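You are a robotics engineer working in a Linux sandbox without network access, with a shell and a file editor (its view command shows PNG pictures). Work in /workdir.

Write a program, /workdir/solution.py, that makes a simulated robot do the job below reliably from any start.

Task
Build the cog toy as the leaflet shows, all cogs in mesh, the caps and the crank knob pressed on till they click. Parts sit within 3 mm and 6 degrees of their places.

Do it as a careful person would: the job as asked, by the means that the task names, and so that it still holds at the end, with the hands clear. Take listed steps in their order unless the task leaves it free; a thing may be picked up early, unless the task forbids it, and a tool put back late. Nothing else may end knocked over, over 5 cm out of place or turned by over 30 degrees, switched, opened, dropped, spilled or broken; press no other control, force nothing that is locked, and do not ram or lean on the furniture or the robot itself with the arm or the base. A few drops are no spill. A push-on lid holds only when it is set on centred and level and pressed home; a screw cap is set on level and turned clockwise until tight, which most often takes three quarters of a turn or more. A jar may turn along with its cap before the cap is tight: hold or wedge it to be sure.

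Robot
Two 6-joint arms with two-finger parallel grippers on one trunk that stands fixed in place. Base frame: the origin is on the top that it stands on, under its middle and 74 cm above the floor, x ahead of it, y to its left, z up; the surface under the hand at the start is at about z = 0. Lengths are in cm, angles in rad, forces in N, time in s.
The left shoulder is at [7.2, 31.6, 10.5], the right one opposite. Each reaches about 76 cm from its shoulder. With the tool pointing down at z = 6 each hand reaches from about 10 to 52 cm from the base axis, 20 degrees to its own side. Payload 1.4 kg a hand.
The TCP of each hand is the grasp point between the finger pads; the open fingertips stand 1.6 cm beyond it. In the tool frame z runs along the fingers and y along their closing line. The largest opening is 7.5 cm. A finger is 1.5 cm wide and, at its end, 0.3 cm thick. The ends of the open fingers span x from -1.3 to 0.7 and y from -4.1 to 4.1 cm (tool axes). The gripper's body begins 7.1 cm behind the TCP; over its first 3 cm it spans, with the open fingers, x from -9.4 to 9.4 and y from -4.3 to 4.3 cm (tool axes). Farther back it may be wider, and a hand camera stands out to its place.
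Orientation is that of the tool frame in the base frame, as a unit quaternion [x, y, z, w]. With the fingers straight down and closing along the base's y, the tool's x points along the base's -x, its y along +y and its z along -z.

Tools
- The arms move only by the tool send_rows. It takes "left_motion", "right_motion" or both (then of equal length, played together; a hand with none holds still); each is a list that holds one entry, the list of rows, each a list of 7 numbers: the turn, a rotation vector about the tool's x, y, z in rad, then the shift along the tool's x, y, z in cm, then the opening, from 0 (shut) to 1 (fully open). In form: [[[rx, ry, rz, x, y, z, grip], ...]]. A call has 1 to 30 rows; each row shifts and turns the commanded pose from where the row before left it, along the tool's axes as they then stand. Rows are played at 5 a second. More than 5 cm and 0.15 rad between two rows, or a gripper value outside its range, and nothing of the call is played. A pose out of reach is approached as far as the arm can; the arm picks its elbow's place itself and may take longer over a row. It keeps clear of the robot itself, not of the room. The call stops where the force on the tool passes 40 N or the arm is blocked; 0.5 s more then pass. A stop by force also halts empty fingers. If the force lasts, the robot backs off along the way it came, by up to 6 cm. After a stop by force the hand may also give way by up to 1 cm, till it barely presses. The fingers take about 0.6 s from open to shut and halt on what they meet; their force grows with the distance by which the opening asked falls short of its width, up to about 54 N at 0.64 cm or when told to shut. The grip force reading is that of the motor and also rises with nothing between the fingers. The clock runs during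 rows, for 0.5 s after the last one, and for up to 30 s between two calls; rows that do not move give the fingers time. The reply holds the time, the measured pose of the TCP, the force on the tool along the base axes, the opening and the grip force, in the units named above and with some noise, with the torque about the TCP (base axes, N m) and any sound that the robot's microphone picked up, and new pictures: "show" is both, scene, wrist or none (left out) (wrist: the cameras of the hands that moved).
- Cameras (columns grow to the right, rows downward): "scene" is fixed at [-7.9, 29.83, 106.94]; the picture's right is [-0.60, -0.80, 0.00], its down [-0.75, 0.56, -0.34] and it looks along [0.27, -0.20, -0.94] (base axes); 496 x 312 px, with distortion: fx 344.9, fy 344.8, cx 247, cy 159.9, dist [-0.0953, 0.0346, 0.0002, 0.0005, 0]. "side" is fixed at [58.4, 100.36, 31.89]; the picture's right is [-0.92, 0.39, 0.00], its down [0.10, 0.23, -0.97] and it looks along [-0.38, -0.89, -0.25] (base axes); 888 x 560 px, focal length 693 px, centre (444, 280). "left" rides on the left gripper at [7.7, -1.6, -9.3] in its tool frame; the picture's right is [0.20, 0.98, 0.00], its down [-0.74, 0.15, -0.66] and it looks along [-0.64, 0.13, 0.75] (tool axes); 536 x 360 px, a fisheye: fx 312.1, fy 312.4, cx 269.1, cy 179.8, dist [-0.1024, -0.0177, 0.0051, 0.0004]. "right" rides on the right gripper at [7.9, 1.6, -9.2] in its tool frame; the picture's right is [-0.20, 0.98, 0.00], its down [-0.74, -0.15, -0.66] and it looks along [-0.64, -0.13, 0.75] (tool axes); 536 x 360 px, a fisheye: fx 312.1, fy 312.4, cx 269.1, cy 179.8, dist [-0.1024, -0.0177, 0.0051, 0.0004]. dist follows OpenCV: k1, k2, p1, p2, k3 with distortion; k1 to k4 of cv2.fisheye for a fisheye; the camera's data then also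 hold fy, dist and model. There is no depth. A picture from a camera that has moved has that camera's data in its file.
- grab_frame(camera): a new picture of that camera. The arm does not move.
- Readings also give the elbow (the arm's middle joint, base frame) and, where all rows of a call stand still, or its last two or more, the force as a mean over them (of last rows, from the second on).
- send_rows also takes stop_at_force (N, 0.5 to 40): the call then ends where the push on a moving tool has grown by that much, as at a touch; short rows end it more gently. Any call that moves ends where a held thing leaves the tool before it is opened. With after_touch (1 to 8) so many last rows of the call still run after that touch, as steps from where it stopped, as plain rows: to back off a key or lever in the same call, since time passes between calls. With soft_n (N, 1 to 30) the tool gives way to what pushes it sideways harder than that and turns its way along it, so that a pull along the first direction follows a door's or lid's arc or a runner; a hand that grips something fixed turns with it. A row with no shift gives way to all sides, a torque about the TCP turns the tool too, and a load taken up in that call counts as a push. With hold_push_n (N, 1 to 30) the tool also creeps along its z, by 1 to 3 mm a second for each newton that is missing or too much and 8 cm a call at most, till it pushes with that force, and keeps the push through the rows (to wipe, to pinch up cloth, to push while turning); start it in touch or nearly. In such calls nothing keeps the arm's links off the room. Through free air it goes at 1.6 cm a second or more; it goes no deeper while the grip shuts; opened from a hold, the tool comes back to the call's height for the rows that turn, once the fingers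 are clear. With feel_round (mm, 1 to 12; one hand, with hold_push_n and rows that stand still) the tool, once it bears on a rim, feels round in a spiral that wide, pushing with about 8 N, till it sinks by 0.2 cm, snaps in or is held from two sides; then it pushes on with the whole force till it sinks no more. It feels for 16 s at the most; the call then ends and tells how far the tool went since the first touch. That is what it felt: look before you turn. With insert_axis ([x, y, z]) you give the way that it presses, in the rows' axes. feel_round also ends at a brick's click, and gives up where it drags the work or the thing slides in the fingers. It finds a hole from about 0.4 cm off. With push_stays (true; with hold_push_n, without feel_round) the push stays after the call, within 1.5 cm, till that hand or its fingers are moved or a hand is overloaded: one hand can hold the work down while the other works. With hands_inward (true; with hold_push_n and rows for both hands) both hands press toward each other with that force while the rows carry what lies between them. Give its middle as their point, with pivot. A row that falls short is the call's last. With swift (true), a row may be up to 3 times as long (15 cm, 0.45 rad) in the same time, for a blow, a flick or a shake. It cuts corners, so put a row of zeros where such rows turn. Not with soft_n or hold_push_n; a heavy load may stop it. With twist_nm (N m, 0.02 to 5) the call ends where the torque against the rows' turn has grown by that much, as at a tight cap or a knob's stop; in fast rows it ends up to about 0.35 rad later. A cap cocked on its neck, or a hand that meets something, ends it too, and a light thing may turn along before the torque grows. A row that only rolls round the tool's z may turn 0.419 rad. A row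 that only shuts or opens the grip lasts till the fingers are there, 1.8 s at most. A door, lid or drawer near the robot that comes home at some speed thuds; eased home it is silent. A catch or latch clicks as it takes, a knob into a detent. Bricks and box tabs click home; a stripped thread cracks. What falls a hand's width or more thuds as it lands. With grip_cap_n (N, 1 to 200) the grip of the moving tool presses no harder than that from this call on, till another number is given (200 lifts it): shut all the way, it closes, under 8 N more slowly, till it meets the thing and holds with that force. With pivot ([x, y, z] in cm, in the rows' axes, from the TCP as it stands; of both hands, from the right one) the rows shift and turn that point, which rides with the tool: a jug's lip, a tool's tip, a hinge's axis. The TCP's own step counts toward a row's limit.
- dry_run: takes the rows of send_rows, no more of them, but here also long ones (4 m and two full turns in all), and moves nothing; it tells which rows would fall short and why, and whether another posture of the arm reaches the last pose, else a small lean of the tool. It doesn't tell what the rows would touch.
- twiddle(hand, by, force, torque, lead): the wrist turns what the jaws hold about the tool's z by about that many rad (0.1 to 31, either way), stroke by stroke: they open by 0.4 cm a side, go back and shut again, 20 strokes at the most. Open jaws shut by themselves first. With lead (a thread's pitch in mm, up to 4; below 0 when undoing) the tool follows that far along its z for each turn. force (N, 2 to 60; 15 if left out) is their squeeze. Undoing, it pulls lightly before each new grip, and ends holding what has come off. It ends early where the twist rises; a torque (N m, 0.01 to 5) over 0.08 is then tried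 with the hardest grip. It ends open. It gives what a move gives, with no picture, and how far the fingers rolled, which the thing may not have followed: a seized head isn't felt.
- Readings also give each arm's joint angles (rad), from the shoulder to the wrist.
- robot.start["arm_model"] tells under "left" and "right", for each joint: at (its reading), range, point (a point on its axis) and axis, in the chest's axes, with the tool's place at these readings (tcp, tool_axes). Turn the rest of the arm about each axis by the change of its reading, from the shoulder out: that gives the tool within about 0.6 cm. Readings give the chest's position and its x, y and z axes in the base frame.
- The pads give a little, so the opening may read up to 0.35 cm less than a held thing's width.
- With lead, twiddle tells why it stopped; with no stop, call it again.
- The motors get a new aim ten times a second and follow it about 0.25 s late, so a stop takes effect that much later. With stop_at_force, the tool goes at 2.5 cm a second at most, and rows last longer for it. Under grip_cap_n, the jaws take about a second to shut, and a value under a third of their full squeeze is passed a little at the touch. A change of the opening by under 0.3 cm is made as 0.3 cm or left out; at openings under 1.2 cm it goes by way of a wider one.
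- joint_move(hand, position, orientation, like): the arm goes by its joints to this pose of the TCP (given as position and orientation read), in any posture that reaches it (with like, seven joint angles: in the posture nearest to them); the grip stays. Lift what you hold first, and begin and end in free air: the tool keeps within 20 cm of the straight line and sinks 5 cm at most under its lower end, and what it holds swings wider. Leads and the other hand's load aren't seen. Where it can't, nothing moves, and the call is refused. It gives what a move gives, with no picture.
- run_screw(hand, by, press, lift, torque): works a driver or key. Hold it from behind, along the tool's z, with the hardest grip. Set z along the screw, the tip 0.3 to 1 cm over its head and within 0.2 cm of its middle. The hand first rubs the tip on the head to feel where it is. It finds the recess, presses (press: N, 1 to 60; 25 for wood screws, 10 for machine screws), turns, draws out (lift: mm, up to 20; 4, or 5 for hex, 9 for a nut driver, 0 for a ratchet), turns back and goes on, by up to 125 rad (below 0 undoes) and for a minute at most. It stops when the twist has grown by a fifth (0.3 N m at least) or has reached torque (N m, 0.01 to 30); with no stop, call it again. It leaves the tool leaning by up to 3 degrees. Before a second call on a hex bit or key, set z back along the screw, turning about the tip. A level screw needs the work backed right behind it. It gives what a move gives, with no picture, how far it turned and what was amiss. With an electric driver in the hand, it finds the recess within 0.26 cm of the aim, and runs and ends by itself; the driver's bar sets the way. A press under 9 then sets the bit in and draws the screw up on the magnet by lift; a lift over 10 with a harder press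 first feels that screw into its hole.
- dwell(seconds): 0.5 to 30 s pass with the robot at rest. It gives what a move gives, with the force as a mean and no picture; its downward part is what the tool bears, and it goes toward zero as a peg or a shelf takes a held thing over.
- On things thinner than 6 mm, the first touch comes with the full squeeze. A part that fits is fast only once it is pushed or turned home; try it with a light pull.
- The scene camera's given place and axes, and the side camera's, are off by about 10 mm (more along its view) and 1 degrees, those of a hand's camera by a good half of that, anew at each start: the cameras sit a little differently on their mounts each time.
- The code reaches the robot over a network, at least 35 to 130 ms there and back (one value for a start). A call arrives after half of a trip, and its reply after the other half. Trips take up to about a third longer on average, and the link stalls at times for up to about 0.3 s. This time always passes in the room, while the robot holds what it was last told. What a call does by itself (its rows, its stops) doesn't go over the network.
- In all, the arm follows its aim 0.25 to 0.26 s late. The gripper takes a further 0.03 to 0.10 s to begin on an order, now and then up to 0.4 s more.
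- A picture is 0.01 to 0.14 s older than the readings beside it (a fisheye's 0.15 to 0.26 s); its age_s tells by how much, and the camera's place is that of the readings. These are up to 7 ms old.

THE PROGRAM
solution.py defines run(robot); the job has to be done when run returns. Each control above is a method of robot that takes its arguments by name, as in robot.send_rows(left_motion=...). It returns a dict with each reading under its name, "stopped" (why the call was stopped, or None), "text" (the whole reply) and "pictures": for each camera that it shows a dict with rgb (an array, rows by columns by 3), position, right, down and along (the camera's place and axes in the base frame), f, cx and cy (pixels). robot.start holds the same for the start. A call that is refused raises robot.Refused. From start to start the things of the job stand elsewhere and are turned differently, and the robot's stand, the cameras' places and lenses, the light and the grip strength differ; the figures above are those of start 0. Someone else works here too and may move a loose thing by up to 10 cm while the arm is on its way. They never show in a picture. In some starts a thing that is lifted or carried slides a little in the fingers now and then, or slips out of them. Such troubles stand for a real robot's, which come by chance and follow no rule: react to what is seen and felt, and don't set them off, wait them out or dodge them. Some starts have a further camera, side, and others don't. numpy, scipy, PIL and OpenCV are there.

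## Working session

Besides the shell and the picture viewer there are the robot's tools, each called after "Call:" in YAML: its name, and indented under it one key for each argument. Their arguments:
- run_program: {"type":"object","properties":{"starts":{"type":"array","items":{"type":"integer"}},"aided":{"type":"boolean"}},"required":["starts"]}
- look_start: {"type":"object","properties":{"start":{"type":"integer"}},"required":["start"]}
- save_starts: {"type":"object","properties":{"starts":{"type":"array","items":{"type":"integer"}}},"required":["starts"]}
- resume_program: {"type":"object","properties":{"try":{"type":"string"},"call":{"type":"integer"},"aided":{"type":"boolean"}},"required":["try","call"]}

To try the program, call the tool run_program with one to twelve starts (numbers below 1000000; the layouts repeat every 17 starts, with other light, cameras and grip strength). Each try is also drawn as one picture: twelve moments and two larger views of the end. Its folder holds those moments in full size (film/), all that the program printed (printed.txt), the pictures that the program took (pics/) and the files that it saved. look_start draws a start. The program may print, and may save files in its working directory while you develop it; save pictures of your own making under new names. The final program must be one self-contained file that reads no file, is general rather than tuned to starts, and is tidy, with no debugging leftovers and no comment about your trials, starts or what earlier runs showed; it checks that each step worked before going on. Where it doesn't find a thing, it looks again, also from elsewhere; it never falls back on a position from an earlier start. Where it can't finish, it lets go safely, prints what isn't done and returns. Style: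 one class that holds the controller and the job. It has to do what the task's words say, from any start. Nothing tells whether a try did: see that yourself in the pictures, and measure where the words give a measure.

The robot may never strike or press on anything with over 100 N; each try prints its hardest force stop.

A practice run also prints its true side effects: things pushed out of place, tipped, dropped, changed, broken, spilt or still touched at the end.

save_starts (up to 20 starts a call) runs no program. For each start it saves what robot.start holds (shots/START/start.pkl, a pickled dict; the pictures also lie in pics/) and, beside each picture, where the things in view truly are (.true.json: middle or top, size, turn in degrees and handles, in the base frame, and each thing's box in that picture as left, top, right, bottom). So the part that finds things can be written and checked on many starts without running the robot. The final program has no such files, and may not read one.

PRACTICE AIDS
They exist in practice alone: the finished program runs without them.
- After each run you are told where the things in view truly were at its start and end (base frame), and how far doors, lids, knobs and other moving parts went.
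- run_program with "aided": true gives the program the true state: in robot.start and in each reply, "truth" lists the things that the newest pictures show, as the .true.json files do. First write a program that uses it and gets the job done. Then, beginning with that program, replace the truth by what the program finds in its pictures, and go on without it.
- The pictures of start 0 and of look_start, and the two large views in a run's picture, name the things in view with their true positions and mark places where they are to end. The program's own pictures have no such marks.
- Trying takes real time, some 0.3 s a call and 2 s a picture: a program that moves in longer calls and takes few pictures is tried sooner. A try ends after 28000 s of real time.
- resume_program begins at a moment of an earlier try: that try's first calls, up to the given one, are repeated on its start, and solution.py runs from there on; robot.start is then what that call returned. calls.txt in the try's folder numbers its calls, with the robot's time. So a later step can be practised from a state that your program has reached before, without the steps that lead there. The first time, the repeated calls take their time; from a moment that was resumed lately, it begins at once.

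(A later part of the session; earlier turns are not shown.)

```bash
cd /workdir; cat src/a_base.py
```

```text
"""Builds the cog toy of the leaflet with two arms and their hand cameras.

The hand cameras survey the table; the same pictures calibrate the arms. Each part is then
measured from close by, picked, measured again in the fingers together with the board, put on
its axle and checked. Lengths are in cm, angles in rad, poses are 4 x 4 matrices.
"""
from types import SimpleNamespace as Record

import cv2
import numpy as np
from numpy.linalg import inv, norm
from scipy.spatial.transform import Rotation

DEG = np.pi / 180

# The arm: the offset before each joint, the joint axes, and the TCP beyond the last joint.
LINKS = np.array([(0, 0, 10.51), (2, 0, 0), (0, 0, 26.4), (-6, 0, 24.5), (0, 0, 7.35), (0, 0, 0)])
AXES = np.eye(3)[[2, 1, 1, 1, 0, 2]]
TCP = np.array([4.4, 0, 16.7])
FULL_OPENING = 7.5
# Which of the seven readings are these joints, and what they read at zero.
JOINTS, JOINT_ZERO = [0, 1, 3, 4, 5, 6], np.array([0, 0, 0, 0, np.pi / 2, 0])
# What the readings do not tell, as a mean and a spread: joint offsets, the camera's mount,
# sag per N m of gravity, and backlash.
ERROR_MEAN = np.array([[0] * 6, [0] * 6, [0, .06, .07, .35, 2, 0], [-.15, 0, 0, 0, 0, -.04]]) * DEG
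ERROR_SPREAD = np.array([[1.5, 1.5, 1.5, 3, 3, 3], [30, 30, 30, .7, .7, .7],
                         [.01, .1, .15, .4, .8, .8], [.1, .05, .03, .05, .1, .1]]) * DEG
STAND_SPREAD = np.array([1, 1, 1, .015, .015, .015])
# A finger's corners in the tool frame, level by level, with y counted from its pad.
FINGER = np.array([[(.7, 0, 1.6), (.7, .3, 1.6), (-.6, .3, 1.6), (-.6, 0, 1.6)],
                   [(.7, 0, -1.3), (.7, .75, -1.3), (-3.5, .9, -1.3), (-3.5, 0, -1.3)],
                   [(.8, 0, -4.8), (.8, 2.4, -4.8), (-5.8, 2.3, -3.1), (-5.8, 0, -3.1)],
                   [(.8, 0, -6.8), (.8, 2.5, -6.8), (-9.8, 2.5, -3.5), (-9.8, 0, -3.5)]])
# Roughly what the robot keeps apart: balls on the hand, in the tool frame, and on its body,
# in the frame of the base, of the first joint or of the second. Each has its radius last.
HAND_BALLS = np.array([(-1.3, 0, -1.8, 3.3), (-2.7, 0, -7.3, 6.1), (-6.7, 0, -9.3, 5.3),
                       (7.6, 0, -9.5, 2.4), (1.8, 0, -17.3, 6.8), (-7.6, 0, -19.9, 6.2)])
BODY_BALLS = [np.array([(-1.3, 0, 2.6, 5.7), (-13.8, 0, 1.4, 10.7), (-1.4, 0, 13.6, 1.8),
                        (-9.9, 0, 30.9, 5)]),
              np.array([(.4, 0, -8.3, 5.1), (4.6, 0, -1.4, 2.6)]),
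              np.array([(.8, 0, 4.9, 3.4), (0, 0, 14.8, 2.9)])]

PAD = np.array([.08, 0, 1.15])
TILTS = np.array([-25, -12, 0, 10, 20, 30, 37, 44]) * DEG
TRANSIT = 12.5
HOVER = 3.5
RELAY = 2.
PATIENCE = 400.
UP = np.array([0, 0, 1.])
# The map of heights: its cell, its corner and its rows and columns.
CELL, MAP_CORNER, MAP_SIZE = .25, np.array([-20, -90]), (720, 440)

# The toy. Axles: place on the board and height of the top.
BOARD = Record(length=29.6, width=16., corner=1.5, height=1.98)
AXLES = np.array([(-8.832, .802, 7.5), (-3.305, -1.777, 6.5), (.628, 2.897, 6.),
                  (5.213, -.32, 6.), (9.965, 2.649, 6.)])
AXLE_RADIUS = .49
HUB_RADIUS = 1.26
DISC = 1.18
PINION = Record(teeth=8, foot=1.5)
PIN = Record(offset=2.75, radius=.37, height=.95)
TOOTH = ((-.552, .325), (0, .281), (.388, .133))
# Width is where the fingers hold a part, and tips how high above its foot they end.
KINDS = {
    'short spacer': Record(colour='white', radius=1., height=.9, teeth=0, width=2., tips=.12),
    'tall spacer': Record(colour='black', radius=1., height=2.4, teeth=0, width=2., tips=1.),
    'cap': Record(colour='orange', radius=1.04, height=1.5, teeth=0, width=2.08, tips=.4),
    'knob': Record(colour='wood', radius=.9, height=4., teeth=0, width=1.8, tips=2.4),
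    'red cog': Record(colour='red', radius=4.4, height=2.2, teeth=16, width=2.52, tips=1.36),
    'yellow cog': Record(colour='yellow', radius=3.9, height=2.7, teeth=14, width=4.78, tips=1.5),
    'green cog': Record(colour='green', radius=2.9, height=2.2, teeth=10, width=2.52, tips=1.36),
    'blue cog': Record(colour='blue', radius=3.4, height=2.2, teeth=12, width=2.52, tips=1.36),
    'purple cog': Record(colour='purple', radius=2.9, height=2.2, teeth=10, width=2.52, tips=1.36),
}
PRESSED = ('cap', 'knob')
# The leaflet's steps: the part, its axle and the height at which it ends.
SEAT = BOARD.height + .9
STEPS = [Record(kind=kind, axle=axle, height=height) for kind, axle, height in (
    [('short spacer', axle, BOARD.height) for axle in (1, 2, 3, 4)]
    + [('tall spacer', 0, BOARD.height), ('green cog', 2, SEAT), ('yellow cog', 1, SEAT),
       ('blue cog', 3, SEAT), ('purple cog', 4, SEAT), ('red cog', 0, BOARD.height + 2.4)]
    + [('cap', axle, AXLES[axle, 2] - .85) for axle in range(5)]
    + [('knob', 0, BOARD.height + 2.4 + DISC)])]
# The cog that each one meshes with when it is put on, and that one's teeth at its level.
MATES = {'yellow cog': ('green cog', 10), 'blue cog': ('green cog', 10),
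         'purple cog': ('blue cog', 12), 'red cog': ('yellow cog', PINION.teeth)}
LEAFLET = Record(width=42., lean=27 * DEG, wall=18.)

# Hand poses that between them show the whole table: bearing, reach, height, tilt and roll.
SURVEY = [(-70, 20, 14, 0, -50), (-30, 20, 14, 10, -50), (-10, 20, 14, 20, -50),
          (20, 20, 14, 20, -50), (30, 24, 14, 20, -50), (50, 24, 14, 0, -80), (40, 20, 14, 0, 50),
          (40, 20, 14, 0, 80), (30, 24, 14, 0, 50), (-10, 20, 14, 20, 50), (-40, 20, 14, 0, 80)]

# Colours as log red/green, log blue/green and log brightness, each relative to the table.
PALETTE = [('table', 0, 0, 0), ('table', 0, .04, -.45), ('white', .11, .12, .3),
           ('white', .17, .13, -.15), ('black', .08, .08, -1.15), ('black', .17, .18, -.65),
           ('wood', .31, -.15, .15),
           ('wood', .41, -.24, -.45), ('wood', .17, -.1, .3), ('orange', .67, -.52, -.1),
           ('orange', .8, -.65, -.6), ('orange', .55, -.34, 0),
           ('red', .9, .07, -.45), ('red', 1.2, 0, -1.1), ('yellow', .34, -.7, 0),
           ('yellow', .45, -1.2, -.6), ('green', -.33, -.3, -.35), ('green', -.55, -.55, -.9),
           ('blue', -.27, .6, -.5), ('purple', .47, .72, -.7)]
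COLOURS = ['hidden'] + sorted({entry[0] for entry in PALETTE})


# ---------------------------------------------------------------- poses and the arm's geometry

def pose(shift=(0, 0, 0), turn=(0, 0, 0)):
    """Poses from shifts and rotation vectors, singly or stacked."""
    shift, turn = np.broadcast_arrays(np.array(shift, float), np.array(turn, float))
    out = np.zeros(shift.shape[:-1] + (4, 4))
    matrices = Rotation.from_rotvec(turn.reshape(-1, 3).copy()).as_matrix()
    out[..., :3, :3] = matrices.reshape(shift.shape + (3,))
    out[..., :3, 3] = shift
    out[..., 3, 3] = 1
    return out


def about(axis, angle):
    """A turn about the axis 'x', 'y' or 'z'."""
    return pose(turn=np.multiply.outer(angle, np.eye(3)['xyz'.index(axis)]))


def raised(frame, height):
    return pose(np.multiply.outer(height, (0, 0, 1))) @ frame


def gap(to, origin):
    """The shift and the turn, along the base axes, that lead from one pose to another."""
    turn = to[..., :3, :3] @ np.swapaxes(origin[..., :3, :3], -1, -2)
    vector = Rotation.from_matrix(turn.reshape(-1, 3, 3)).as_rotvec().reshape(turn.shape[:-1])
    return np.concatenate([to[..., :3, 3] - origin[..., :3, 3], vector], -1)


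def moved(frame, step):
    """The pose after such a shift and turn."""
    out = pose(turn=step[..., 3:]) @ frame
    out[..., :3, 3] = frame[..., :3, 3] + step[..., :3]
    return out


def apply(frame, points):
    return points @ np.swapaxes(frame[..., :3, :3], -1, -2) + frame[..., None, :3, 3]


def unit(vectors):
    return vectors / (norm(vectors, axis=-1, keepdims=True) + 1e-12)


def wrap(angle, period=2 * np.pi):
    return (angle + period / 2) % period - period / 2


def heading(frame):
    """The turn about the vertical of a thing that stands or lies, told by its y axis."""
    return np.arctan2(-frame[..., 0, 1], frame[..., 1, 1])


def slant(tool):
    """How far a z axis is from pointing straight down."""
    return np.arccos((-tool[..., 2, 2]).clip(-1, 1))


def joint_frames(foot, angles):
    """The frames of the six joints and, last, that of the TCP."""
    links = pose(LINKS, AXES * angles[..., None])
    frames = [pose(foot)]
    for joint in range(6):
        frames.append(frames[-1] @ links[..., joint, :, :])
    return frames[1:] + [frames[-1] @ pose(TCP)]


def forward(foot, angles):
    return joint_frames(foot, angles)[-1]


def inverse(foot, tool):
    """The joint angles for tool poses; not a number where the arm is too short."""
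    wrist = tool[..., :3, 3] - tool[..., :3, :3] @ TCP - foot
    swing = np.arctan2(wrist[..., 1], wrist[..., 0])
    rest = about('z', -swing) @ tool
    pitch = np.arctan2(rest[..., 0, 2], rest[..., 2, 2]) % (2 * np.pi)
    out = norm(wrist[..., :2], axis=-1) - LINKS[1, 0] - LINKS[4, 2] * np.sin(pitch)
    up = wrist[..., 2] - LINKS[0, 2] - LINKS[4, 2] * np.cos(pitch)
    upper, fore = LINKS[2, 2], norm(LINKS[3])
    cosine = (out ** 2 + up ** 2 - upper ** 2 - fore ** 2) / (2 * upper * fore)
    bend = np.arccos(np.where(np.abs(cosine) < .97, cosine, np.nan))
    shoulder = np.arctan2(out, up) - np.arctan2(fore * np.sin(bend), upper + fore * np.cos(bend))
    elbow = bend - np.arctan2(LINKS[3, 0], LINKS[3, 2])
    return np.stack([swing, shoulder, elbow, pitch - shoulder - elbow,
                     -np.arcsin(rest[..., 1, 2].clip(-1, 1)),
                     np.arctan2(rest[..., 1, 0], rest[..., 1, 1])], -1)


def gravity_torques(angles):
    """What the arm's own weight puts on each joint, in N m."""
    frames = joint_frames((0, 0, 0), angles)
    at = [frame[..., :3, 3] for frame in frames]
    masses = [(1, 1.3, (at[1] + at[2]) / 2), (2, 1., (at[2] + at[3]) / 2), (3, .6, at[4]),
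              (5, .9, apply(frames[6], np.array([[-3., 0, -9]]))[..., 0, :])]
    return np.stack([sum((np.cross(centre - at[joint], (0, 0, -.0981 * mass))
                          * (frames[joint][..., :3, :3] @ AXES[joint])).sum(-1)
                         for last, mass, centre in masses if last >= joint)
                     for joint in range(6)], -1)


def body_room(foot, angles):
    """About how much nearer the robot would let the hand come to its body."""
    frames = joint_frames(foot, angles)
    hand = apply(frames[-1], HAND_BALLS[:, :3])[..., None, :]
    return np.min([(norm(hand - apply(frame, balls[:, :3])[..., None, :, :], axis=-1)
                    - HAND_BALLS[:, 3:] - balls[:, 3]).min((-1, -2))
                   for frame, balls in zip([np.eye(4), *frames], BODY_BALLS)], 0)


def finger_corners(opening):
    """Both fingers' corners, as (finger, level, corner, xyz)."""
    one = FINGER + (0, opening / 2, 0)
    return np.array([one, one * (1, -1, 1)])


def hand_points(opening):
    """Points on the hand in the tool frame, each with the room to be kept below it."""
    corners = finger_corners(opening)
    flank = np.linspace(corners[:, :, 1], corners[:, :, 2], 4, axis=2)
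    corners = np.concatenate([corners[:, :, [0, 3]], flank], 2)
    edges = np.linspace(corners[:, :-1], corners[:, 1:], 4, endpoint=False).reshape(-1, 3)
    block = [(x, y, z) for x, z, half in ((9.4, -8, 3), (6.5, -7.6, 3), (9.4, -10.5, 3), (-9.4, -9, 4))
             for y in (-half, 0, half)]
    points = np.vstack([edges, corners[:, -1].reshape(-1, 3), block])
    return np.c_[points, (.2 * (1.6 - points[:, 2])).clip(0, .6)]


def wrist_points(frames):
    """Points on the wrist's motor, which stands out behind the roll axis, and on its sides."""
    return apply(frames[3], np.array([(-8.5, y, z) for y in (-3, 3) for z in (3.5, 11)]
                                     + [(-4, 0, 0), (0, -4.5, 7), (0, 4.5, 7)], float))


# ---------------------------------------------------------------- models of the things

def circle(radius, sides=32):
    angle = np.arange(sides) * 2 * np.pi / sides
    return radius * np.c_[np.cos(angle), np.sin(angle)] / np.cos(np.pi / sides) ** .5


def toothed(teeth):
    flank = np.array([(teeth / 4 + out, -half) for out, half in TOOTH])
    flank[0, 0] = np.sqrt(flank[0, 0] ** 2 - flank[0, 1] ** 2)
    tooth = np.vstack([flank, flank[::-1] * (1, -1)])
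    return np.vstack([tooth @ turn[:2, :2].T
                      for turn in about('z', np.arange(teeth) * 2 * np.pi / teeth)])


def board_outline():
    inner = np.array([BOARD.length, BOARD.width]) / 2 - BOARD.corner
    arcs = []
    for quarter, signs in enumerate(((1, 1), (-1, 1), (-1, -1), (1, -1))):
        angle = (quarter + np.linspace(0, 1, 6)) * np.pi / 2
        arcs.append(inner * signs + BOARD.corner * np.c_[np.cos(angle), np.sin(angle)])
    sides = [np.linspace(arcs[i][-1], arcs[(i + 1) % 4][0], (46, 24)[i % 2])[1:-1]
             for i in range(4)]
    return np.vstack([piece for pair in zip(arcs, sides) for piece in pair])


def solid(outline, bottom, top, at=(0, 0), rounding=0., chamfer=0., levels=3):
    """An upright prism. Each sample of its edges holds a point, a tangent, the normals of the
    two faces that meet there, and whether it is sharp enough to show inside the silhouette."""
    profile = [(0, bottom)]
    if rounding:
        profile += [(rounding * (1 - np.cos(a)), top - rounding * (1 - np.sin(a)))
                    for a in np.linspace(0, np.pi / 2, 5)]
    else:
        profile += [(0, top - chamfer), (chamfer, top)] if chamfer else [(0, top)]
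    following = np.roll(outline, -1, 0)
    along = np.c_[unit(following - outline), np.zeros(len(outline))]
    out, up = np.cross(along, (0, 0, 1)), np.array([0, 0, 1.]) + 0 * along
    middles = np.c_[(outline + following) / 2 + at, np.zeros(len(outline))]
    corners = np.c_[outline + at, np.zeros(len(outline))]
    slopes = unit(np.diff(profile, axis=0))
    faces = [-up] + [rise * out + inset * up for inset, rise in slopes] + [up]
    samples = [(middles - inset * out + z * up, along, faces[i], faces[i + 1],
                up * (i == 0 or not rounding)) for i, (inset, z) in enumerate(profile)]
    samples += [(corners + z * up, up, out, np.roll(out, 1, 0), 0 * up)
                for z in np.linspace(bottom, profile[1][1], 2 * levels + 1)[1::2]]
    rim = np.vstack([corners, middles])[:, :2] - at
    return Record(edges=np.hstack(samples).transpose(1, 0, 2), at=np.array(at, float),
                  bottom=bottom, top=top - .4 * (rounding + chamfer),
                  bearings=np.arctan2(rim[:, 1], rim[:, 0]), radii=norm(rim, axis=1))


def bore(radius, height, facing):
    """The mouth of a hole in a face that looks up (1) or down (-1)."""
    ring = np.c_[circle(radius, 20), np.full(20, height)]
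    inward, normal = unit(-ring * (1, 1, 0)), np.tile((0., 0, facing), (20, 1))
    return Record(edges=np.stack([ring, np.cross(inward, normal), normal, normal,
                                  np.abs(normal)], 1), radii=None)


def model(kind):
    """A part's solids, with the origin in the middle of the face that goes down."""
    spec = KINDS[kind]
    mouths = [bore(.52, 0, -1), bore(.52, spec.height, 1)]
    if kind == 'cap':
        return [solid(circle(spec.radius), 0, spec.height, rounding=.34), mouths[0]]
    if kind == 'knob':
        return [solid(circle(spec.radius), 0, spec.height, rounding=.3, levels=8),
                bore(PIN.radius, 0, -1)]
    if not spec.teeth:
        return [solid(circle(spec.radius), 0, spec.height)] + mouths
    upper = [solid(circle(HUB_RADIUS), DISC, spec.height, levels=2)]
    if kind == 'yellow cog':
        upper = [solid(toothed(PINION.teeth), PINION.foot, spec.height, levels=1)]
    if kind == 'red cog':
        upper += [solid(circle(PIN.radius, 12), DISC, DISC + PIN.height, (PIN.offset, 0), chamfer=.1)]
    return [solid(toothed(spec.teeth), 0, DISC, levels=1)] + upper + mouths


def board_model():
    return [solid(board_outline(), 0, BOARD.height, levels=1)] + [
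        solid(circle(AXLE_RADIUS, 16), BOARD.height, top, (x, y), chamfer=.15, levels=7)
        for x, y, top in AXLES]


def solids(shape):
    return [body for body in shape if body.radii is not None]


def placed(shape, seat):
    """A model's solids as they stand at an upright pose."""
    return [Record(edges=body.edges @ seat[:3, :3].T + np.outer((1, 0, 0, 0, 0), seat[:3, 3]),
                   at=seat[:2, :2] @ body.at + seat[:2, 3], bearings=body.bearings + heading(seat),
                   radii=body.radii, bottom=body.bottom + seat[2, 3], top=body.top + seat[2, 3])
            for body in solids(shape)]


def drum(body, margin=0.):
    """Points on the two rims of the cylinder round a solid."""
    rim = circle(body.radii.max() + margin, 16) + body.at
    return np.array([(x, y, z) for x, y in rim for z in (body.bottom, body.top)])


def flipped(kind):
    return raised(about('x', np.pi), KINDS[kind].height)


def twins(kind):
    """The turns of a part after which it looks the same, or nearly."""
    spec = KINDS[kind]
    if spec.teeth:
        return about('z', np.arange(spec.teeth) * 2 * np.pi / spec.teeth)
    return np.array([np.eye(4), flipped(kind)])


def nearest_twin(kind, frame, like):
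    frames, column = frame @ twins(kind), 0 if KINDS[kind].teeth else 2
    return frames[(frames[:, :3, column] @ like[:3, column]).argmax()]


def middle_of(kind, frame):
    return frame[..., :3, 3] + frame[..., :3, 2] * KINDS[kind].height / 2


def posture(frame):
    return 'upright' if frame[2, 2] > .6 else 'inverted' if frame[2, 2] < -.6 else 'lying'


def resting(kind, spot, yaw, lean):
    """The pose of a part that touches a spot, its axis leaning so far from the vertical."""
    spec = KINDS[kind]
    middle = spec.height / 2 * np.abs(np.cos(lean)) + spec.radius * np.abs(np.sin(lean))
    return (raised(pose(spot), middle) @ about('z', yaw) @ about('y', lean)
            @ pose((0, 0, -spec.height / 2)))


def loose(shift, turn, lift=0., lean=0.):
    """The covariance of a thing that may have slid and turned on what it stands on."""
    return np.diag(np.square([shift, shift, lift, lean, lean, turn]))


def first_hit(shape, eye, rays):
    """How far rays from the eye go before they meet one of the solids."""
    nearest = np.full(len(rays), np.inf)
    rise = np.where(np.abs(rays[:, 2]) < 1e-9, 1e-9, rays[:, 2])
    flat = (rays[:, :2] ** 2).sum(1) + 1e-12
    for body in solids(shape):
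        start = eye[:2] - body.at
        middle = -(rays[:, :2] @ start) / flat
        half = np.sqrt(np.maximum(middle ** 2 - (start @ start - body.radii.max() ** 2) / flat, 0))
        ends = np.sort([(body.bottom - eye[2]) / rise, (body.top - eye[2]) / rise], 0)
        enter = np.maximum(np.maximum(ends[0], middle - half), 0)
        leave = np.minimum(ends[1], middle + half)
        which = np.flatnonzero(leave > enter)
        run = enter[which, None] + (leave - enter)[which, None] * np.linspace(.02, .98, 12)
        x, y = (start[i] + run * rays[which, i, None] for i in (0, 1))
        inside = np.hypot(x, y) + .02 < np.interp(np.arctan2(y, x), body.bearings, body.radii,
                                                  period=2 * np.pi)
        nearest[which] = np.minimum(nearest[which], np.where(inside, run, np.inf).min(1))
    return nearest


def visible_edges(shape, frame, eye, others=()):
    """The edge samples that an eye sees: points, tangents and outward directions in the thing's
    frame, and which of them lie on a silhouette. Others are (shape, pose) that may hide them."""
    points, tangents, one, two, sharp = np.vstack([b.edges for b in shape]).transpose(1, 0, 2)
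    toward = apply(inv(frame), eye[None]) - points
    fronts = [(toward * normal).sum(1) > 0 for normal in (one, two)]
    outline = fronts[0] != fronts[1]
    keep = np.flatnonzero(outline | (fronts[0] & (sharp[:, 2] > 0)))
    rays = apply(frame, points[keep]) - eye
    reach = norm(rays, axis=1)
    hits = [first_hit(body, apply(inv(at), eye[None])[0], unit(rays) @ at[:3, :3])
            for body, at in [(shape, frame), *others]]
    keep = keep[np.min(hits, 0) > reach - .25]
    return points[keep], tangents[keep], (one + two)[keep], outline[keep]


# ---------------------------------------------------------------- pictures

def stretch(lens, angle):
    """The radius at which the fisheye shows a ray at this angle from its axis."""
    return angle * np.polyval([*lens['dist'][::-1], 1], angle ** 2)


def project(lens, points):
    """The pixels of points given in the camera's frame."""
    radius = np.hypot(points[..., 0], points[..., 1]) + 1e-9
    angle = np.arctan2(radius, points[..., 2])
    scale = np.where(angle < 1.25, stretch(lens, angle), 9) / radius
    return points[..., :2] * scale[..., None] * (lens['f'], lens['fy']) + (lens['cx'], lens['cy'])


def unproject(lens, pixels):
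    """The unit rays of pixels, in the camera's frame."""
    flat = (np.asarray(pixels, float) - (lens['cx'], lens['cy'])) / (lens['f'], lens['fy'])
    table = np.linspace(0, 1.25, 500)
    angle = np.interp(norm(flat, axis=-1), stretch(lens, table), table)[..., None]
    return np.concatenate([np.sin(angle) * unit(flat), np.cos(angle)], -1)


def pixels_of(view, points):
    return project(view.lens, apply(inv(view.camera), points))


def lookup(image, pixels):
    """The image's values at these pixels; zero outside it."""
    column, row = np.moveaxis(np.rint(pixels).astype(int), -1, 0)
    inside = (column >= 0) & (column < image.shape[1]) & (row >= 0) & (row < image.shape[0])
    return (image[row * inside, column * inside].T * inside.T).T


def shows(view, *colours):
    return np.isin(view.labels, [COLOURS.index(colour) for colour in colours])


def tones(rgb):
    logs = np.log(cv2.GaussianBlur(rgb, (0, 0), .8) + 4)
    return np.dstack([logs[..., 0] - logs[..., 1], logs[..., 2] - logs[..., 1], logs.mean(2)])


def table_chroma(views):
    """The commonest chroma of the ground right before the robot."""
    spots = np.dstack([*np.mgrid[8:45, -30:31], np.zeros((37, 61))])
    seen = np.vstack([lookup(tones(view.rgb), pixels_of(view, spots)).reshape(-1, 3) for view in views])
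    seen = seen[seen[:, 2] > 4.3, :2]
    chroma = np.median(seen, 0)
    for width in (.16, .1, .07):
        chroma = np.median(seen[norm(seen - chroma, axis=1) < width], 0)
    return chroma


def classify(rgb, usable, chroma):
    """Each pixel's colour name as an index, given about the table's chroma."""
    tone = tones(rgb)
    coarse, fit = tone[::4, ::4], usable[::4, ::4] & (tone[::4, ::4, 2] > 4)
    for width in (.06, .07):
        table = fit & (norm(coarse[..., :2] - chroma, axis=2) < width)
        if table.sum() > 150:
            chroma = np.median(coarse[table][:, :2], 0)
    weight = table.astype(np.float32)
    overall = np.median(coarse[table if table.sum() > 150 else fit][:, 2])
    local = ((cv2.GaussianBlur(coarse[..., 2] * weight, (0, 0), 6) + .01 * overall)
             / (cv2.GaussianBlur(weight, (0, 0), 6) + .01))
    tone[..., :2] -= chroma
    tone[..., 2] -= cv2.resize(local, rgb.shape[1::-1])
    scale = np.float32([1, 1, .16])
    marks = np.float32([entry[1:] for entry in PALETTE])
    nearest = (tone @ (2 * marks * scale).T - marks ** 2 @ scale).argmax(2)
    names = np.uint8([COLOURS.index(entry[0]) for entry in PALETTE])
    return names[nearest] * usable


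def find_edges(image, pixels, normals, width):
    """The offset and the strength of the best edge along each normal. In a one-channel image
    only a fall counts."""
    step = .5 if width < 8 else 1.
    run = np.arange(-width - 3 * step, width + 3.2 * step, step)
    spots = (pixels[:, None] + normals[:, None] * run[:, None]).astype(np.float32)
    side = np.float32(.7 * normals[:, None, ::-1] * (1, -1))
    profile = sum(cv2.remap(image, spots + k * side, None, cv2.INTER_CUBIC,
                            borderMode=cv2.BORDER_REPLICATE) for k in (-1, 0, 1)) / 3
    change = (profile[:, 3:] + profile[:, 2:-1] - profile[:, 1:-2] - profile[:, :-3]) / 2
    strength = norm(change, axis=2) if change.ndim == 3 else np.maximum(-change, 0)
    offsets = (run[2:-3] + run[3:-2]) / 2
    before, at, after = strength[:, :-2], strength[:, 1:-1], strength[:, 2:]
    score = at * (at >= before) * (at >= after) * np.exp(-.5 * (offsets / width) ** 2)
    best = np.arange(len(score)), score.argmax(1)
    vertex = (before - after)[best] / ((before + after - 2 * at)[best] - 1e-9)
    return offsets[best[1]] + step / 2 * vertex.clip(-2, 2), at[best] * (score[best] > 0)


def view_noise(view, frame, slack=1.):
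    """The covariance that a picture's own uncertain place gives the pose of a thing in it."""
    lever = np.eye(6)
    lever[:3, 3:] = np.cross(frame[:3, 3] - view.camera[:3, 3], np.eye(3))
    return lever * (slack * np.repeat((.06, .002), 3)) ** 2 @ lever.T


def fit(view, shape, frame, covariance, coarse=(), fine=(2.5, 1.5, 1.2), region=None, others=()):
    """Fits a model to a picture: with the coarse widths its silhouette to a region, then with
    the fine ones all its edges to the colours. None where too little of it is in sight."""
    prior, guess = np.eye(7) / .3 ** 2, frame
    prior[:6, :6] = inv(covariance + 1e-10 * np.eye(6))
    if len(coarse):
        region = cv2.GaussianBlur(region.astype(np.float32) * 60, (0, 0), 1)
    bias, edges, seen_at = 0., None, None
    for count, width in enumerate((*coarse, *fine)):
        rough = count < len(coarse)
        if edges is None or norm(gap(frame, seen_at) * (1, 1, 1, 5, 5, 5)) > .3:
            edges, seen_at = visible_edges(shape, frame, view.camera[:3, 3], others), frame
        points, tangents, outward = (vectors @ frame[:3, :3].T for vectors in edges[:3])
        around = pixels_of(view, points + frame[:3, 3] + .01 * np.eye(4)[:, None, 1:])
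        pixels, slopes = around[0], (around[1:] - around[0]).transpose(1, 2, 0) / .01
        normals = unit((slopes @ tangents[..., None])[:, ::-1, 0] * (1, -1))
        pull = (normals[..., None] * slopes).sum(1)
        sign = np.where((pull * outward).sum(1) < 0, -1, 1)[:, None]
        use = lookup(view.clear, pixels) & (edges[3] | (not rough))
        if use.sum() < 12:
            return None
        normals, pull, points = (normals * sign)[use], (pull * sign)[use], points[use]
        offset, strength = find_edges(region if rough else view.rgb, pixels[use], normals, width)
        rows = np.c_[pull, np.cross(points, pull), edges[3][use]]
        trust = np.minimum(strength / 12, 1) * min(1, 80 / use.sum()) / (1.5 if rough else .5) ** 2
        offset = offset - bias * rows[:, 6]
        state, step = np.r_[gap(frame, guess), bias], np.zeros(7)
        for scale in (width, width / 2, max(width / 4, .4)):
            weight = trust / (1 + ((offset - rows @ step) / scale) ** 2)
            normal, gradient = rows.T * weight @ rows, rows.T @ (weight * offset)
            step = np.linalg.solve(normal + prior, gradient - prior @ state)
        frame, bias = moved(frame, step[:6]), bias + step[6]
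    left = offset - rows @ step
    agree = (np.abs(left) < (2 if rough else .8)) * np.minimum(strength / 6, 1)
    # What the picture alone says of the pose, as an offset from the result and its covariance.
    alone = inv(normal + np.diag(np.array([3, 3, 3, .3, .3, .3, .3]) ** -2.))
    return Record(pose=frame, support=agree.mean(), count=int(use.sum()),
                  share=use.sum() / len(use), offset=(alone @ (gradient - normal @ step))[:6],
                  covariance=alone[:6, :6], spread=inv(normal + prior)[:6, :6],
                  pixels=pixels[use], agree=agree)


def from_above(views, height, *colours):
    """A map, in cells twice the usual size, of how often a spot showed these colours."""
    x, y = np.indices(np.array(MAP_SIZE) // 2)[::-1] * 2 * CELL + MAP_CORNER[:, None, None]
    spots = np.dstack([x, y, np.full(x.shape, height)])
    votes, looks = 0. * x, .2
    for view in views:
        pixels = pixels_of(view, spots)
        weight = lookup(view.clear, pixels) * (40 / norm(spots - view.camera[:3, 3], axis=2)) ** 2
        votes, looks = votes + weight * lookup(shows(view, *colours), pixels), looks + weight
    return votes / looks


def best_rectangle(layers, pattern, headings):
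    """The score and the pose at which a pattern, one mask of x and y for each layer of such a
    map, covers most of them."""
    x, y = np.meshgrid(*[np.arange(-24, 24.1, 2 * CELL)] * 2)
    results = []
    for angle in headings:
        cos, sin = np.cos(angle), np.sin(angle)
        masks = pattern(cos * x + sin * y, cos * y - sin * x)
        score = sum(cv2.filter2D(np.float32(layer), -1, np.float32(mask / mask.sum()),
                                 borderType=cv2.BORDER_CONSTANT) for layer, mask in zip(layers, masks))
        _, top, _, where = cv2.minMaxLoc(score)
        results.append((top, *where, angle))
    top, *cell, angle = max(results)
    return top, pose((*(MAP_CORNER + 2 * CELL * np.array(cell)), 0), angle * UP)


def stamp(ground, points, top):
    """Raises a map of heights to this top within the hull of these points."""
    hull = cv2.convexHull(np.int32((points[:, :2] - MAP_CORNER) / CELL + .5))
    patch = cv2.fillConvexPoly(np.zeros(MAP_SIZE, np.uint8), hull, 1)
    np.maximum(ground, top, out=ground, where=patch > 0)


def height_at(ground, spots):
    return lookup(ground, (spots[..., :2] - MAP_CORNER) / CELL)
```

```bash
cd /workdir; cat src/b_ctrl.py
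```

```text
class CogToy:
    """The controller of both arms and the job. A step that fails raises RuntimeError."""

    def __init__(self, robot):
        self.robot = robot
        self.hands = [self.new_hand(robot.start, name, index)
                      for index, name in enumerate(('left', 'right'))]
        self.stand = np.zeros(6)
        self.errors = np.array([ERROR_MEAN, ERROR_MEAN])
        self.sightings = []
        self.models = {**{kind: model(kind) for kind in KINDS}, 'board': board_model()}
        self.parts = []
        self.last_seen = {}
        self.board = None
        self.leaflet = None
        self.table = None
        self.furniture = self.map_furniture()
        self.reply = None
        self.clicks = 0
        self.take_readings(robot.start)

    # ------------------------------------------------------------ readings and calibration

    @staticmethod
    def new_hand(start, name, index):
        arm, side = start['arm_model'][name], 1 if name == 'right' else -1
        signs = np.array([side, 1, 1, 1, side, side])
        return Record(name=name, index=index, side=side, signs=signs,
                      foot=np.add(arm['point'][0], start['chest position']) * (1, 1, 0),
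                      limits=np.sort((np.array(arm['range'])[JOINTS].T - JOINT_ZERO) * signs, 0),
                      angles=None, play=np.zeros(6), grip=1., chroma=None,
                      mount=None, tips=None, held=None, tried=[])

    def take_readings(self, reply):
        self.reply = reply
        self.clicks += any(sound in str(reply.get('heard')) for sound in ('snap', 'click'))
        for hand in self.hands:
            angles = (np.array(reply[hand.name + '_joint angles'])[JOINTS] - JOINT_ZERO) * hand.signs
            if hand.angles is not None:
                hand.play = (hand.play + (angles - hand.angles) / .003).clip(-1, 1)
            turn = Rotation.from_quat(reply[hand.name + '_orientation']).as_rotvec()
            hand.angles, hand.reading = angles, pose(reply[hand.name + '_position'], turn)
            hand.opening = reply[hand.name + '_opening']
            if hand.held:
                hand.held.pose = self.tool(hand) @ hand.held.in_hand

    def bend(self, index, torques, play):
        """How far the joints truly stand from their readings."""
        errors = self.errors[index]
        return errors[..., 0, :] + errors[..., 2, :] * torques + errors[..., 3, :] * play

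    def true_pose(self, hand, angles, play=0):
        angles = angles + self.bend(hand.index, gravity_torques(angles), play)
        return pose(self.stand[:3], self.stand[3:]) @ forward(hand.foot, angles)

    def tool(self, hand):
        """Where the hand truly is."""
        rest = inv(forward(hand.foot, hand.angles)) @ hand.reading
        return self.true_pose(hand, hand.angles, hand.play) @ rest

    def angles_for(self, hand, tool, play=0, rounds=2):
        """The joint readings at which the hand truly has this pose."""
        true = angles = inverse(hand.foot, inv(pose(self.stand[:3], self.stand[3:])) @ tool)
        for _ in range(rounds):
            angles = true - self.bend(hand.index, gravity_torques(np.nan_to_num(angles)), play)
        return angles

    def camera_of(self, shot, change=np.zeros((3, 6))):
        """Where a hand camera truly was, if need be with stand, joints and mount changed."""
        stand, mount = self.stand + change[0], self.errors[shot.index, 1] + change[2]
        angles = shot.angles + self.bend(shot.index, shot.torques, shot.play) + change[1]
        return (pose(stand[:3], stand[3:]) @ forward(shot.foot, angles) @ shot.mount
                @ pose(mount[..., :3], mount[..., 3:]))

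    def in_hand_pixels(self, hand, points, change=np.zeros(6)):
        mount = self.errors[hand.index, 1] + change
        return project(hand.lens, apply(inv(hand.mount @ pose(mount[:3], mount[3:])), points))

    def note(self, view, found, mark, frame):
        """Keeps a fit, which put a landmark at this pose, for the calibration."""
        covariance = found.covariance + view_noise(view, frame)
        self.sightings.append(Record(
            **vars(view.shot), seen=inv(view.camera) @ frame, offset=found.offset,
            whiten=np.linalg.cholesky(inv(covariance)).T, mark=mark))

    def calibrate(self, rounds, views):
        """Adjusts the arms' errors and the landmarks to all sightings and to the fingertips,
        and then the places of these views."""
        marks = list({id(each.mark): each.mark for each in self.sightings}.values())
        spread = np.r_[STAND_SPREAD, ERROR_SPREAD.ravel(), ERROR_SPREAD.ravel(),
                       np.tile((20, 20, 1), len(marks))]
        for _ in range(rounds):
            normal, gradient = np.diag(spread ** -2.), np.zeros(len(spread))
            gradient[:54] = np.r_[self.stand, (self.errors - ERROR_MEAN).ravel()] / spread[:54] ** 2
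            terms = [self.fingertip_terms(hand) for hand in self.hands if hand.tips is not None]
            for columns, rows, misfit in terms + self.sighting_terms(marks):
                normal[np.ix_(columns, columns)] += rows.T @ rows
                gradient[columns] += rows.T @ misfit
            step = -np.linalg.solve(normal, gradient)
            self.stand = self.stand + step[:6]
            self.errors = self.errors + step[6:54].reshape(2, 4, 6)
            for mark, (x, y, yaw) in zip(marks, step[54:].reshape(-1, 3)):
                mark.pose = moved(mark.pose, np.array([x, y, 0, 0, 0, yaw]))
        for view in views:
            view.camera = self.camera_of(view.shot)

    def fingertip_terms(self, hand):
        tips = finger_corners(FULL_OPENING)[:, 0, 0] + np.outer((1, -1), (0, .06, 0))
        misfit = np.array([(self.in_hand_pixels(hand, tips, change) - hand.tips).ravel() / .7
                           for change in 1e-5 * np.eye(7)[:, 1:]])
        return 12 + 24 * hand.index + np.arange(6), (misfit[1:] - misfit[0]).T / 1e-5, misfit[0]

    def sighting_terms(self, marks):
        if not self.sightings:
            return []
        each = Record(**{key: np.array([getattr(one, key) for one in self.sightings])
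                         for key in vars(self.sightings[0]) if key != 'mark'})
        places = np.array([one.mark.pose for one in self.sightings])
        gaps = np.stack([gap(places, self.camera_of(each, change.reshape(3, 6)) @ each.seen)
                         for change in 1e-5 * np.eye(19)[:, 1:]], -1)
        slopes = each.whiten @ (gaps[..., 1:] - gaps[..., :1]) / 1e-5
        misfit = (each.whiten @ (gaps[..., :1] - each.offset[..., None]))[..., 0]
        joints = slopes[..., 6:12]
        rows = np.concatenate([slopes, joints * each.torques[:, None], joints * each.play[:, None],
                               each.whiten[..., [0, 1, 5]]], -1)
        size = (misfit ** 2).sum(1)
        trust = (1 + size / max(8, 3 * np.median(size))) ** -.5
        first = {id(mark): 54 + 3 * number for number, mark in enumerate(marks)}
        return [(np.r_[:6, 6 + 24 * one.index + np.arange(24), first[id(one.mark)] + np.arange(3)],
                 rows[i] * trust[i], misfit[i] * trust[i]) for i, one in enumerate(self.sightings)]

    # ------------------------------------------------------------ what is in the way

    def map_furniture(self):
        """A map of the heights of the robot's own stand, of the leaflet and of the wall. What
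        lies beyond the table counts as a low step."""
        ground = np.zeros(MAP_SIZE, np.float32)
        if self.table is not None:
            stamp(ground, self.table, .6)
            ground = .6 - ground
        stamp(ground, circle(5.5), 6.8)
        stamp(ground, circle(4.2), 11.5)
        stamp(ground, np.vstack([circle(2.2), circle(2.2) - (18, 0)]), 60)
        for hand in self.hands:
            stamp(ground, circle(4.2) + hand.foot[:2], 14)
            stamp(ground, np.array([(-1, -1), (-1, 1), (1, 1), (1, -1)]) * (3.8, 10.4) + hand.foot[:2], .6)
        if self.leaflet is not None:
            cells = np.dstack(np.indices(MAP_SIZE)[::-1]) * CELL + MAP_CORNER - self.leaflet[:2, 3]
            behind, along = np.moveaxis(cells @ self.leaflet[:2, :2], 2, 0)
            slope = ((behind + .8) / np.tan(LEAFLET.lean)).clip(0, 29)
            ground += np.where(behind > LEAFLET.wall, 80,
                               slope * (np.abs(along) < LEAFLET.width / 2 + 1.5))
        return ground

    def heights(self, without=None):
        """A map of how high all things stand, each a little wider than it is. Of the part that
        is left out, only a crank pin stays."""
        ground = self.furniture.copy()
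        bodies = [(body, part.pose) for part in self.loose_parts() for body in solids(self.models[part.kind])
                  if part is not without or body.at.any()]
        if self.board:
            rim = board_outline() + .3 * np.sign(board_outline())
            stamp(ground, apply(self.board.pose, np.c_[rim, 0 * rim[:, 0]]), BOARD.height)
            bodies += [(body, self.board.pose) for body in self.toy()[1:]]
        for body, frame in bodies:
            stamp(ground, apply(frame, drum(body, .5)), apply(frame, drum(body))[:, 2].max())
        return ground

    def room(self, hand, angles, ground, opening, load=None):
        """The least height to spare under the hand, and under what it carries, at these readings."""
        points = hand_points(opening)
        if load:
            spec = KINDS[load.kind]
            rims = np.array([(x * size, y * size, z) for x, y in circle(spec.radius, 12)
                             for size, z in ((1, 0), (1, spec.height), (.6, 0), (.2, 0))])
            points = np.vstack([points, np.c_[apply(load.in_hand, rims), np.zeros(len(rims))]])
        angles = angles + self.bend(hand.index, gravity_torques(angles), 0)
        stand = pose(self.stand[:3], self.stand[3:])
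        frames = [stand @ frame for frame in joint_frames(hand.foot, angles)]
        spots = apply(frames[-1], points[:, :3]) - points[:, 3:] * UP
        spots = np.concatenate([spots, wrist_points(frames)], -2)
        return (spots[..., 2] - height_at(ground, spots)).min(-1)

    @staticmethod
    def leeway(hand, angles):
        """How far the tightest joint is from its limit."""
        return np.nan_to_num(np.minimum(angles - hand.limits[0], hand.limits[1] - angles).min(-1),
                             nan=-1)

    # ------------------------------------------------------------ moving

    @staticmethod
    def rows(hand, readings, still=0):
        """The rows that take a hand through these poses, as its readings would tell them."""
        poses = np.concatenate([hand.reading[None], np.reshape(readings, (-1, 4, 4))])
        steps = gap(inv(poses[:-1]) @ poses[1:], np.eye(4))
        steps = np.vstack([np.roll(steps, 3, 1), np.zeros((still, 6))])
        return [[*map(float, step), float(hand.grip)] for step in steps]

    def reaches(self, hand, path):
        """Asks the robot whether it would follow these joint angles."""
        rows = self.rows(hand, forward(hand.foot, path[::-(len(path) // 30 + 1)][::-1]))
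        reply = self.robot.dry_run(**{hand.name + '_motion': [rows]})
        if 'short' in reply['text']:  #dbg
            self.log('  dry', len(rows), reply['text'])  #dbg
        return f'{hand.name} hand would fall short' not in reply

    def play_rows(self, hand, readings=(), still=0, **options):
        """Takes the hand through these poses, and tells why it stopped short, if it did."""
        rows = self.rows(hand, readings, still)
        batches = np.array_split(np.arange(len(rows)), -(-len(rows) // 30))
        for batch in batches:
            show = options.get('show', 'none') if batch is batches[-1] else 'none'
            self.take_readings(self.robot.send_rows(
                **{hand.name + '_motion': [[rows[i] for i in batch]], **options, 'show': show}))
            self.log_reply(hand)  #dbg
            stopped = self.reply['stopped'] or next((key for key in self.reply if 'reach' in key), None)
            if hand.held and stopped:
                self.take_readings(self.robot.dwell(seconds=.8))
                self.log_reply(hand)  #dbg
            if hand.held and hand.opening < KINDS[hand.held.kind].width - .9:
                part, hand.held = hand.held, None
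                self.forget(part)
                raise RuntimeError(f'the {part.kind} slipped out of the fingers')
            if stopped:
                return stopped
        return None

    def joint_path(self, hand, stops):
        """Joint angles from where the hand is through these stops, a row apart."""
        path = [hand.angles]
        for stop in stops:
            poses = forward(hand.foot, np.linspace(path[-1], stop, 9))
            steps = gap(poses[1:], poses[:-1])
            rows = 8 * max(norm(steps[:, :3], axis=1).max() / 4, norm(steps[:, 3:], axis=1).max() / .13)
            path += list(np.linspace(path[-1], stop, int(rows) + 2)[1:])
        return np.array(path[1:])

    def stance(self, hand, bearing, reach=20., height=14., tilt=5., roll=0.):
        """A pose told from the arm's foot; bearing and roll in degrees toward the other arm."""
        return (pose(hand.foot) @ about('z', hand.side * bearing * DEG) @ pose((reach, 0, height))
                @ about('y', -tilt * DEG) @ about('z', hand.side * roll * DEG) @ about('y', np.pi))

    def overhead(self, hand, angles, height):
        """Joint angles above these, high enough to cross the table."""
        tool = self.true_pose(hand, angles)
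        rise = max(0., height - tool[2, 3])
        outward = np.array([np.cos(angles[0]), np.sin(angles[0]), 0])
        steps = np.array([(*(-pull * outward[:2]), rise, *(lean * np.cross(outward, UP)))
                          for pull in (0, 2, 4, 7) for lean in np.arange(0, 41, 5) * DEG])
        options = self.angles_for(hand, moved(tool, steps))
        fine = self.leeway(hand, options) > 3 * DEG
        return options[fine.argmax()] if fine.any() else angles

    def travel(self, hand, goal, tucked=False, below=0., **options):
        """Goes to a pose by the shortest of a few ways that keeps clear of all things, if the
        hand can then go on so far below it."""
        there, lowest = self.angles_for(hand, raised(goal, np.array([0, -below])))
        if self.leeway(hand, there) < 0:
            raise RuntimeError('a pose is out of reach')
        folded = self.angles_for(hand, self.stance(hand, 0))
        ways = [] if tucked else [[there]]
        for height in (TRANSIT, TRANSIT + 3):
            up, down = (self.overhead(hand, angles, height) for angles in (hand.angles, there))
            tucks = [np.r_[angles[0], folded[1:5], angles[5]] for angles in (up, down)]
            ways += [[up, there], [down, there], [up, down, there], [up, tucks[0], there],
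                     [up, *tucks, down, there]][3 * tucked:]
        ground, opening = self.heights().clip(2), max(hand.opening, hand.grip * FULL_OPENING)
        enough = min(1.2, *self.room(hand, np.array([hand.angles, there]), ground, opening, hand.held) - .15)
        best = Record(spare=min(enough, 0) - .4, path=None)
        for way in ways:
            path = self.joint_path(hand, way)
            between = np.linspace([hand.angles, *path[:-1]], path, 4)[1:]
            spare = self.room(hand, between, ground, opening, hand.held).min()
            if spare > best.spare + .1 and self.reaches(hand, np.vstack([path, lowest])):
                best = Record(spare=spare, path=path)
            if best.spare >= enough:
                break
        self.log('travel', hand.name, goal[:3, 3], 'way', len(way), 'rows', best.path is not None and len(best.path), round(best.spare, 2), round(enough, 2))  #dbg
        if best.path is None:
            raise RuntimeError('there is no clear way')
        stopped = self.play_rows(hand, forward(hand.foot, best.path), **options)
        if stopped:
            raise RuntimeError(stopped)

    def glide(self, hand, goal, stride=1., **options):
        """Goes to a pose along a straight line."""
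        here = self.tool(hand)
        step = gap(goal, here)
        count = int(max(norm(step[:3]) / stride, norm(step[3:]) / .1)) + 1
        poses = moved(here, np.outer(np.arange(1, count + 1) / count, step))
        angles = self.angles_for(hand, poses, hand.play)
        if self.leeway(hand, angles).min() < -8 * DEG:
            raise RuntimeError('a pose is out of reach')
        angles = angles.clip(hand.limits[0] + .01, hand.limits[1] - .01)
        stopped = self.play_rows(hand, forward(hand.foot, angles), **{'still': 1, **options})
        miss = gap(self.tool(hand), goal)  #dbg
        self.log('  glide', step[:3], 'miss', miss[:3], miss[3:] / DEG, 'F', self.reply[hand.name + '_force'])  #dbg
        if stopped:
            raise RuntimeError(stopped)

    def close_in(self, hand, goal, heights, within):
        """Comes down to a pose by these heights, working off what friction leaves it aside."""
        for height in heights:
            self.glide(hand, raised(goal, height))
        for _ in range(3):
            miss = gap(self.tool(hand), goal)
            if norm(miss[:2]) < within:
                break
            self.glide(hand, raised(goal, min(miss[2], heights[-1])))

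    def sink(self, hand, depth):
        """Lowers the hand gently and tells how far it fell short; then it barely presses."""
        goal = raised(self.tool(hand), -depth)
        self.glide(hand, goal, .3, still=2)
        short = self.tool(hand)[2, 3] - goal[2, 3]
        if short > .55:
            self.glide(hand, raised(self.tool(hand), short - .35))
        return short

    def feel(self, hand):
        """Feels for the hole in a spiral, pushing lightly straight down."""
        down = [float(each) for each in -self.tool(hand)[2, :3]]
        self.play_rows(hand, still=5, hold_push_n=6, feel_round=5, insert_axis=down)

    def press(self, hand):
        """Pushes down ever harder till there is a click, and eases off; tells whether there was."""
        clicks, wound = self.clicks, 0.
        while self.clicks == clicks and wound < 9 and self.reply[hand.name + '_force'][2] < 28:
            goal = raised(self.tool(hand), -1.2 if wound else -2.2)
            self.glide(hand, goal, .4, still=2)
            wound += max(self.tool(hand)[2, 3] - goal[2, 3], .1)
        self.glide(hand, raised(self.tool(hand), max(wound - .35, 0)))
        return self.clicks > clicks

    def set_grip(self, hand, opening):
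        hand.grip = float(np.clip(opening / FULL_OPENING, 0, 1))
        self.play_rows(hand, still=1)

    def park(self, hand):
        goal = self.stance(hand, -45, 19)
        if norm(gap(goal, self.tool(hand))[:3]) > 4:
            self.travel(hand, goal)

    def log(self, *words):  #dbg
        print(self.robot.calls, *words, file=LOG, flush=True)  #dbg

    def log_reply(self, hand):  #dbg
        extra = {k: v for k, v in self.reply.items() if not k.startswith(('left_', 'right_', 'chest', 'right joints', 'left joints', 'stopped in')) and k not in ('text', 'pictures', 'time', 'truth') and v}  #dbg
        if extra:  #dbg
            self.log('  REPLY', extra, 'opening', hand.opening)  #dbg
```

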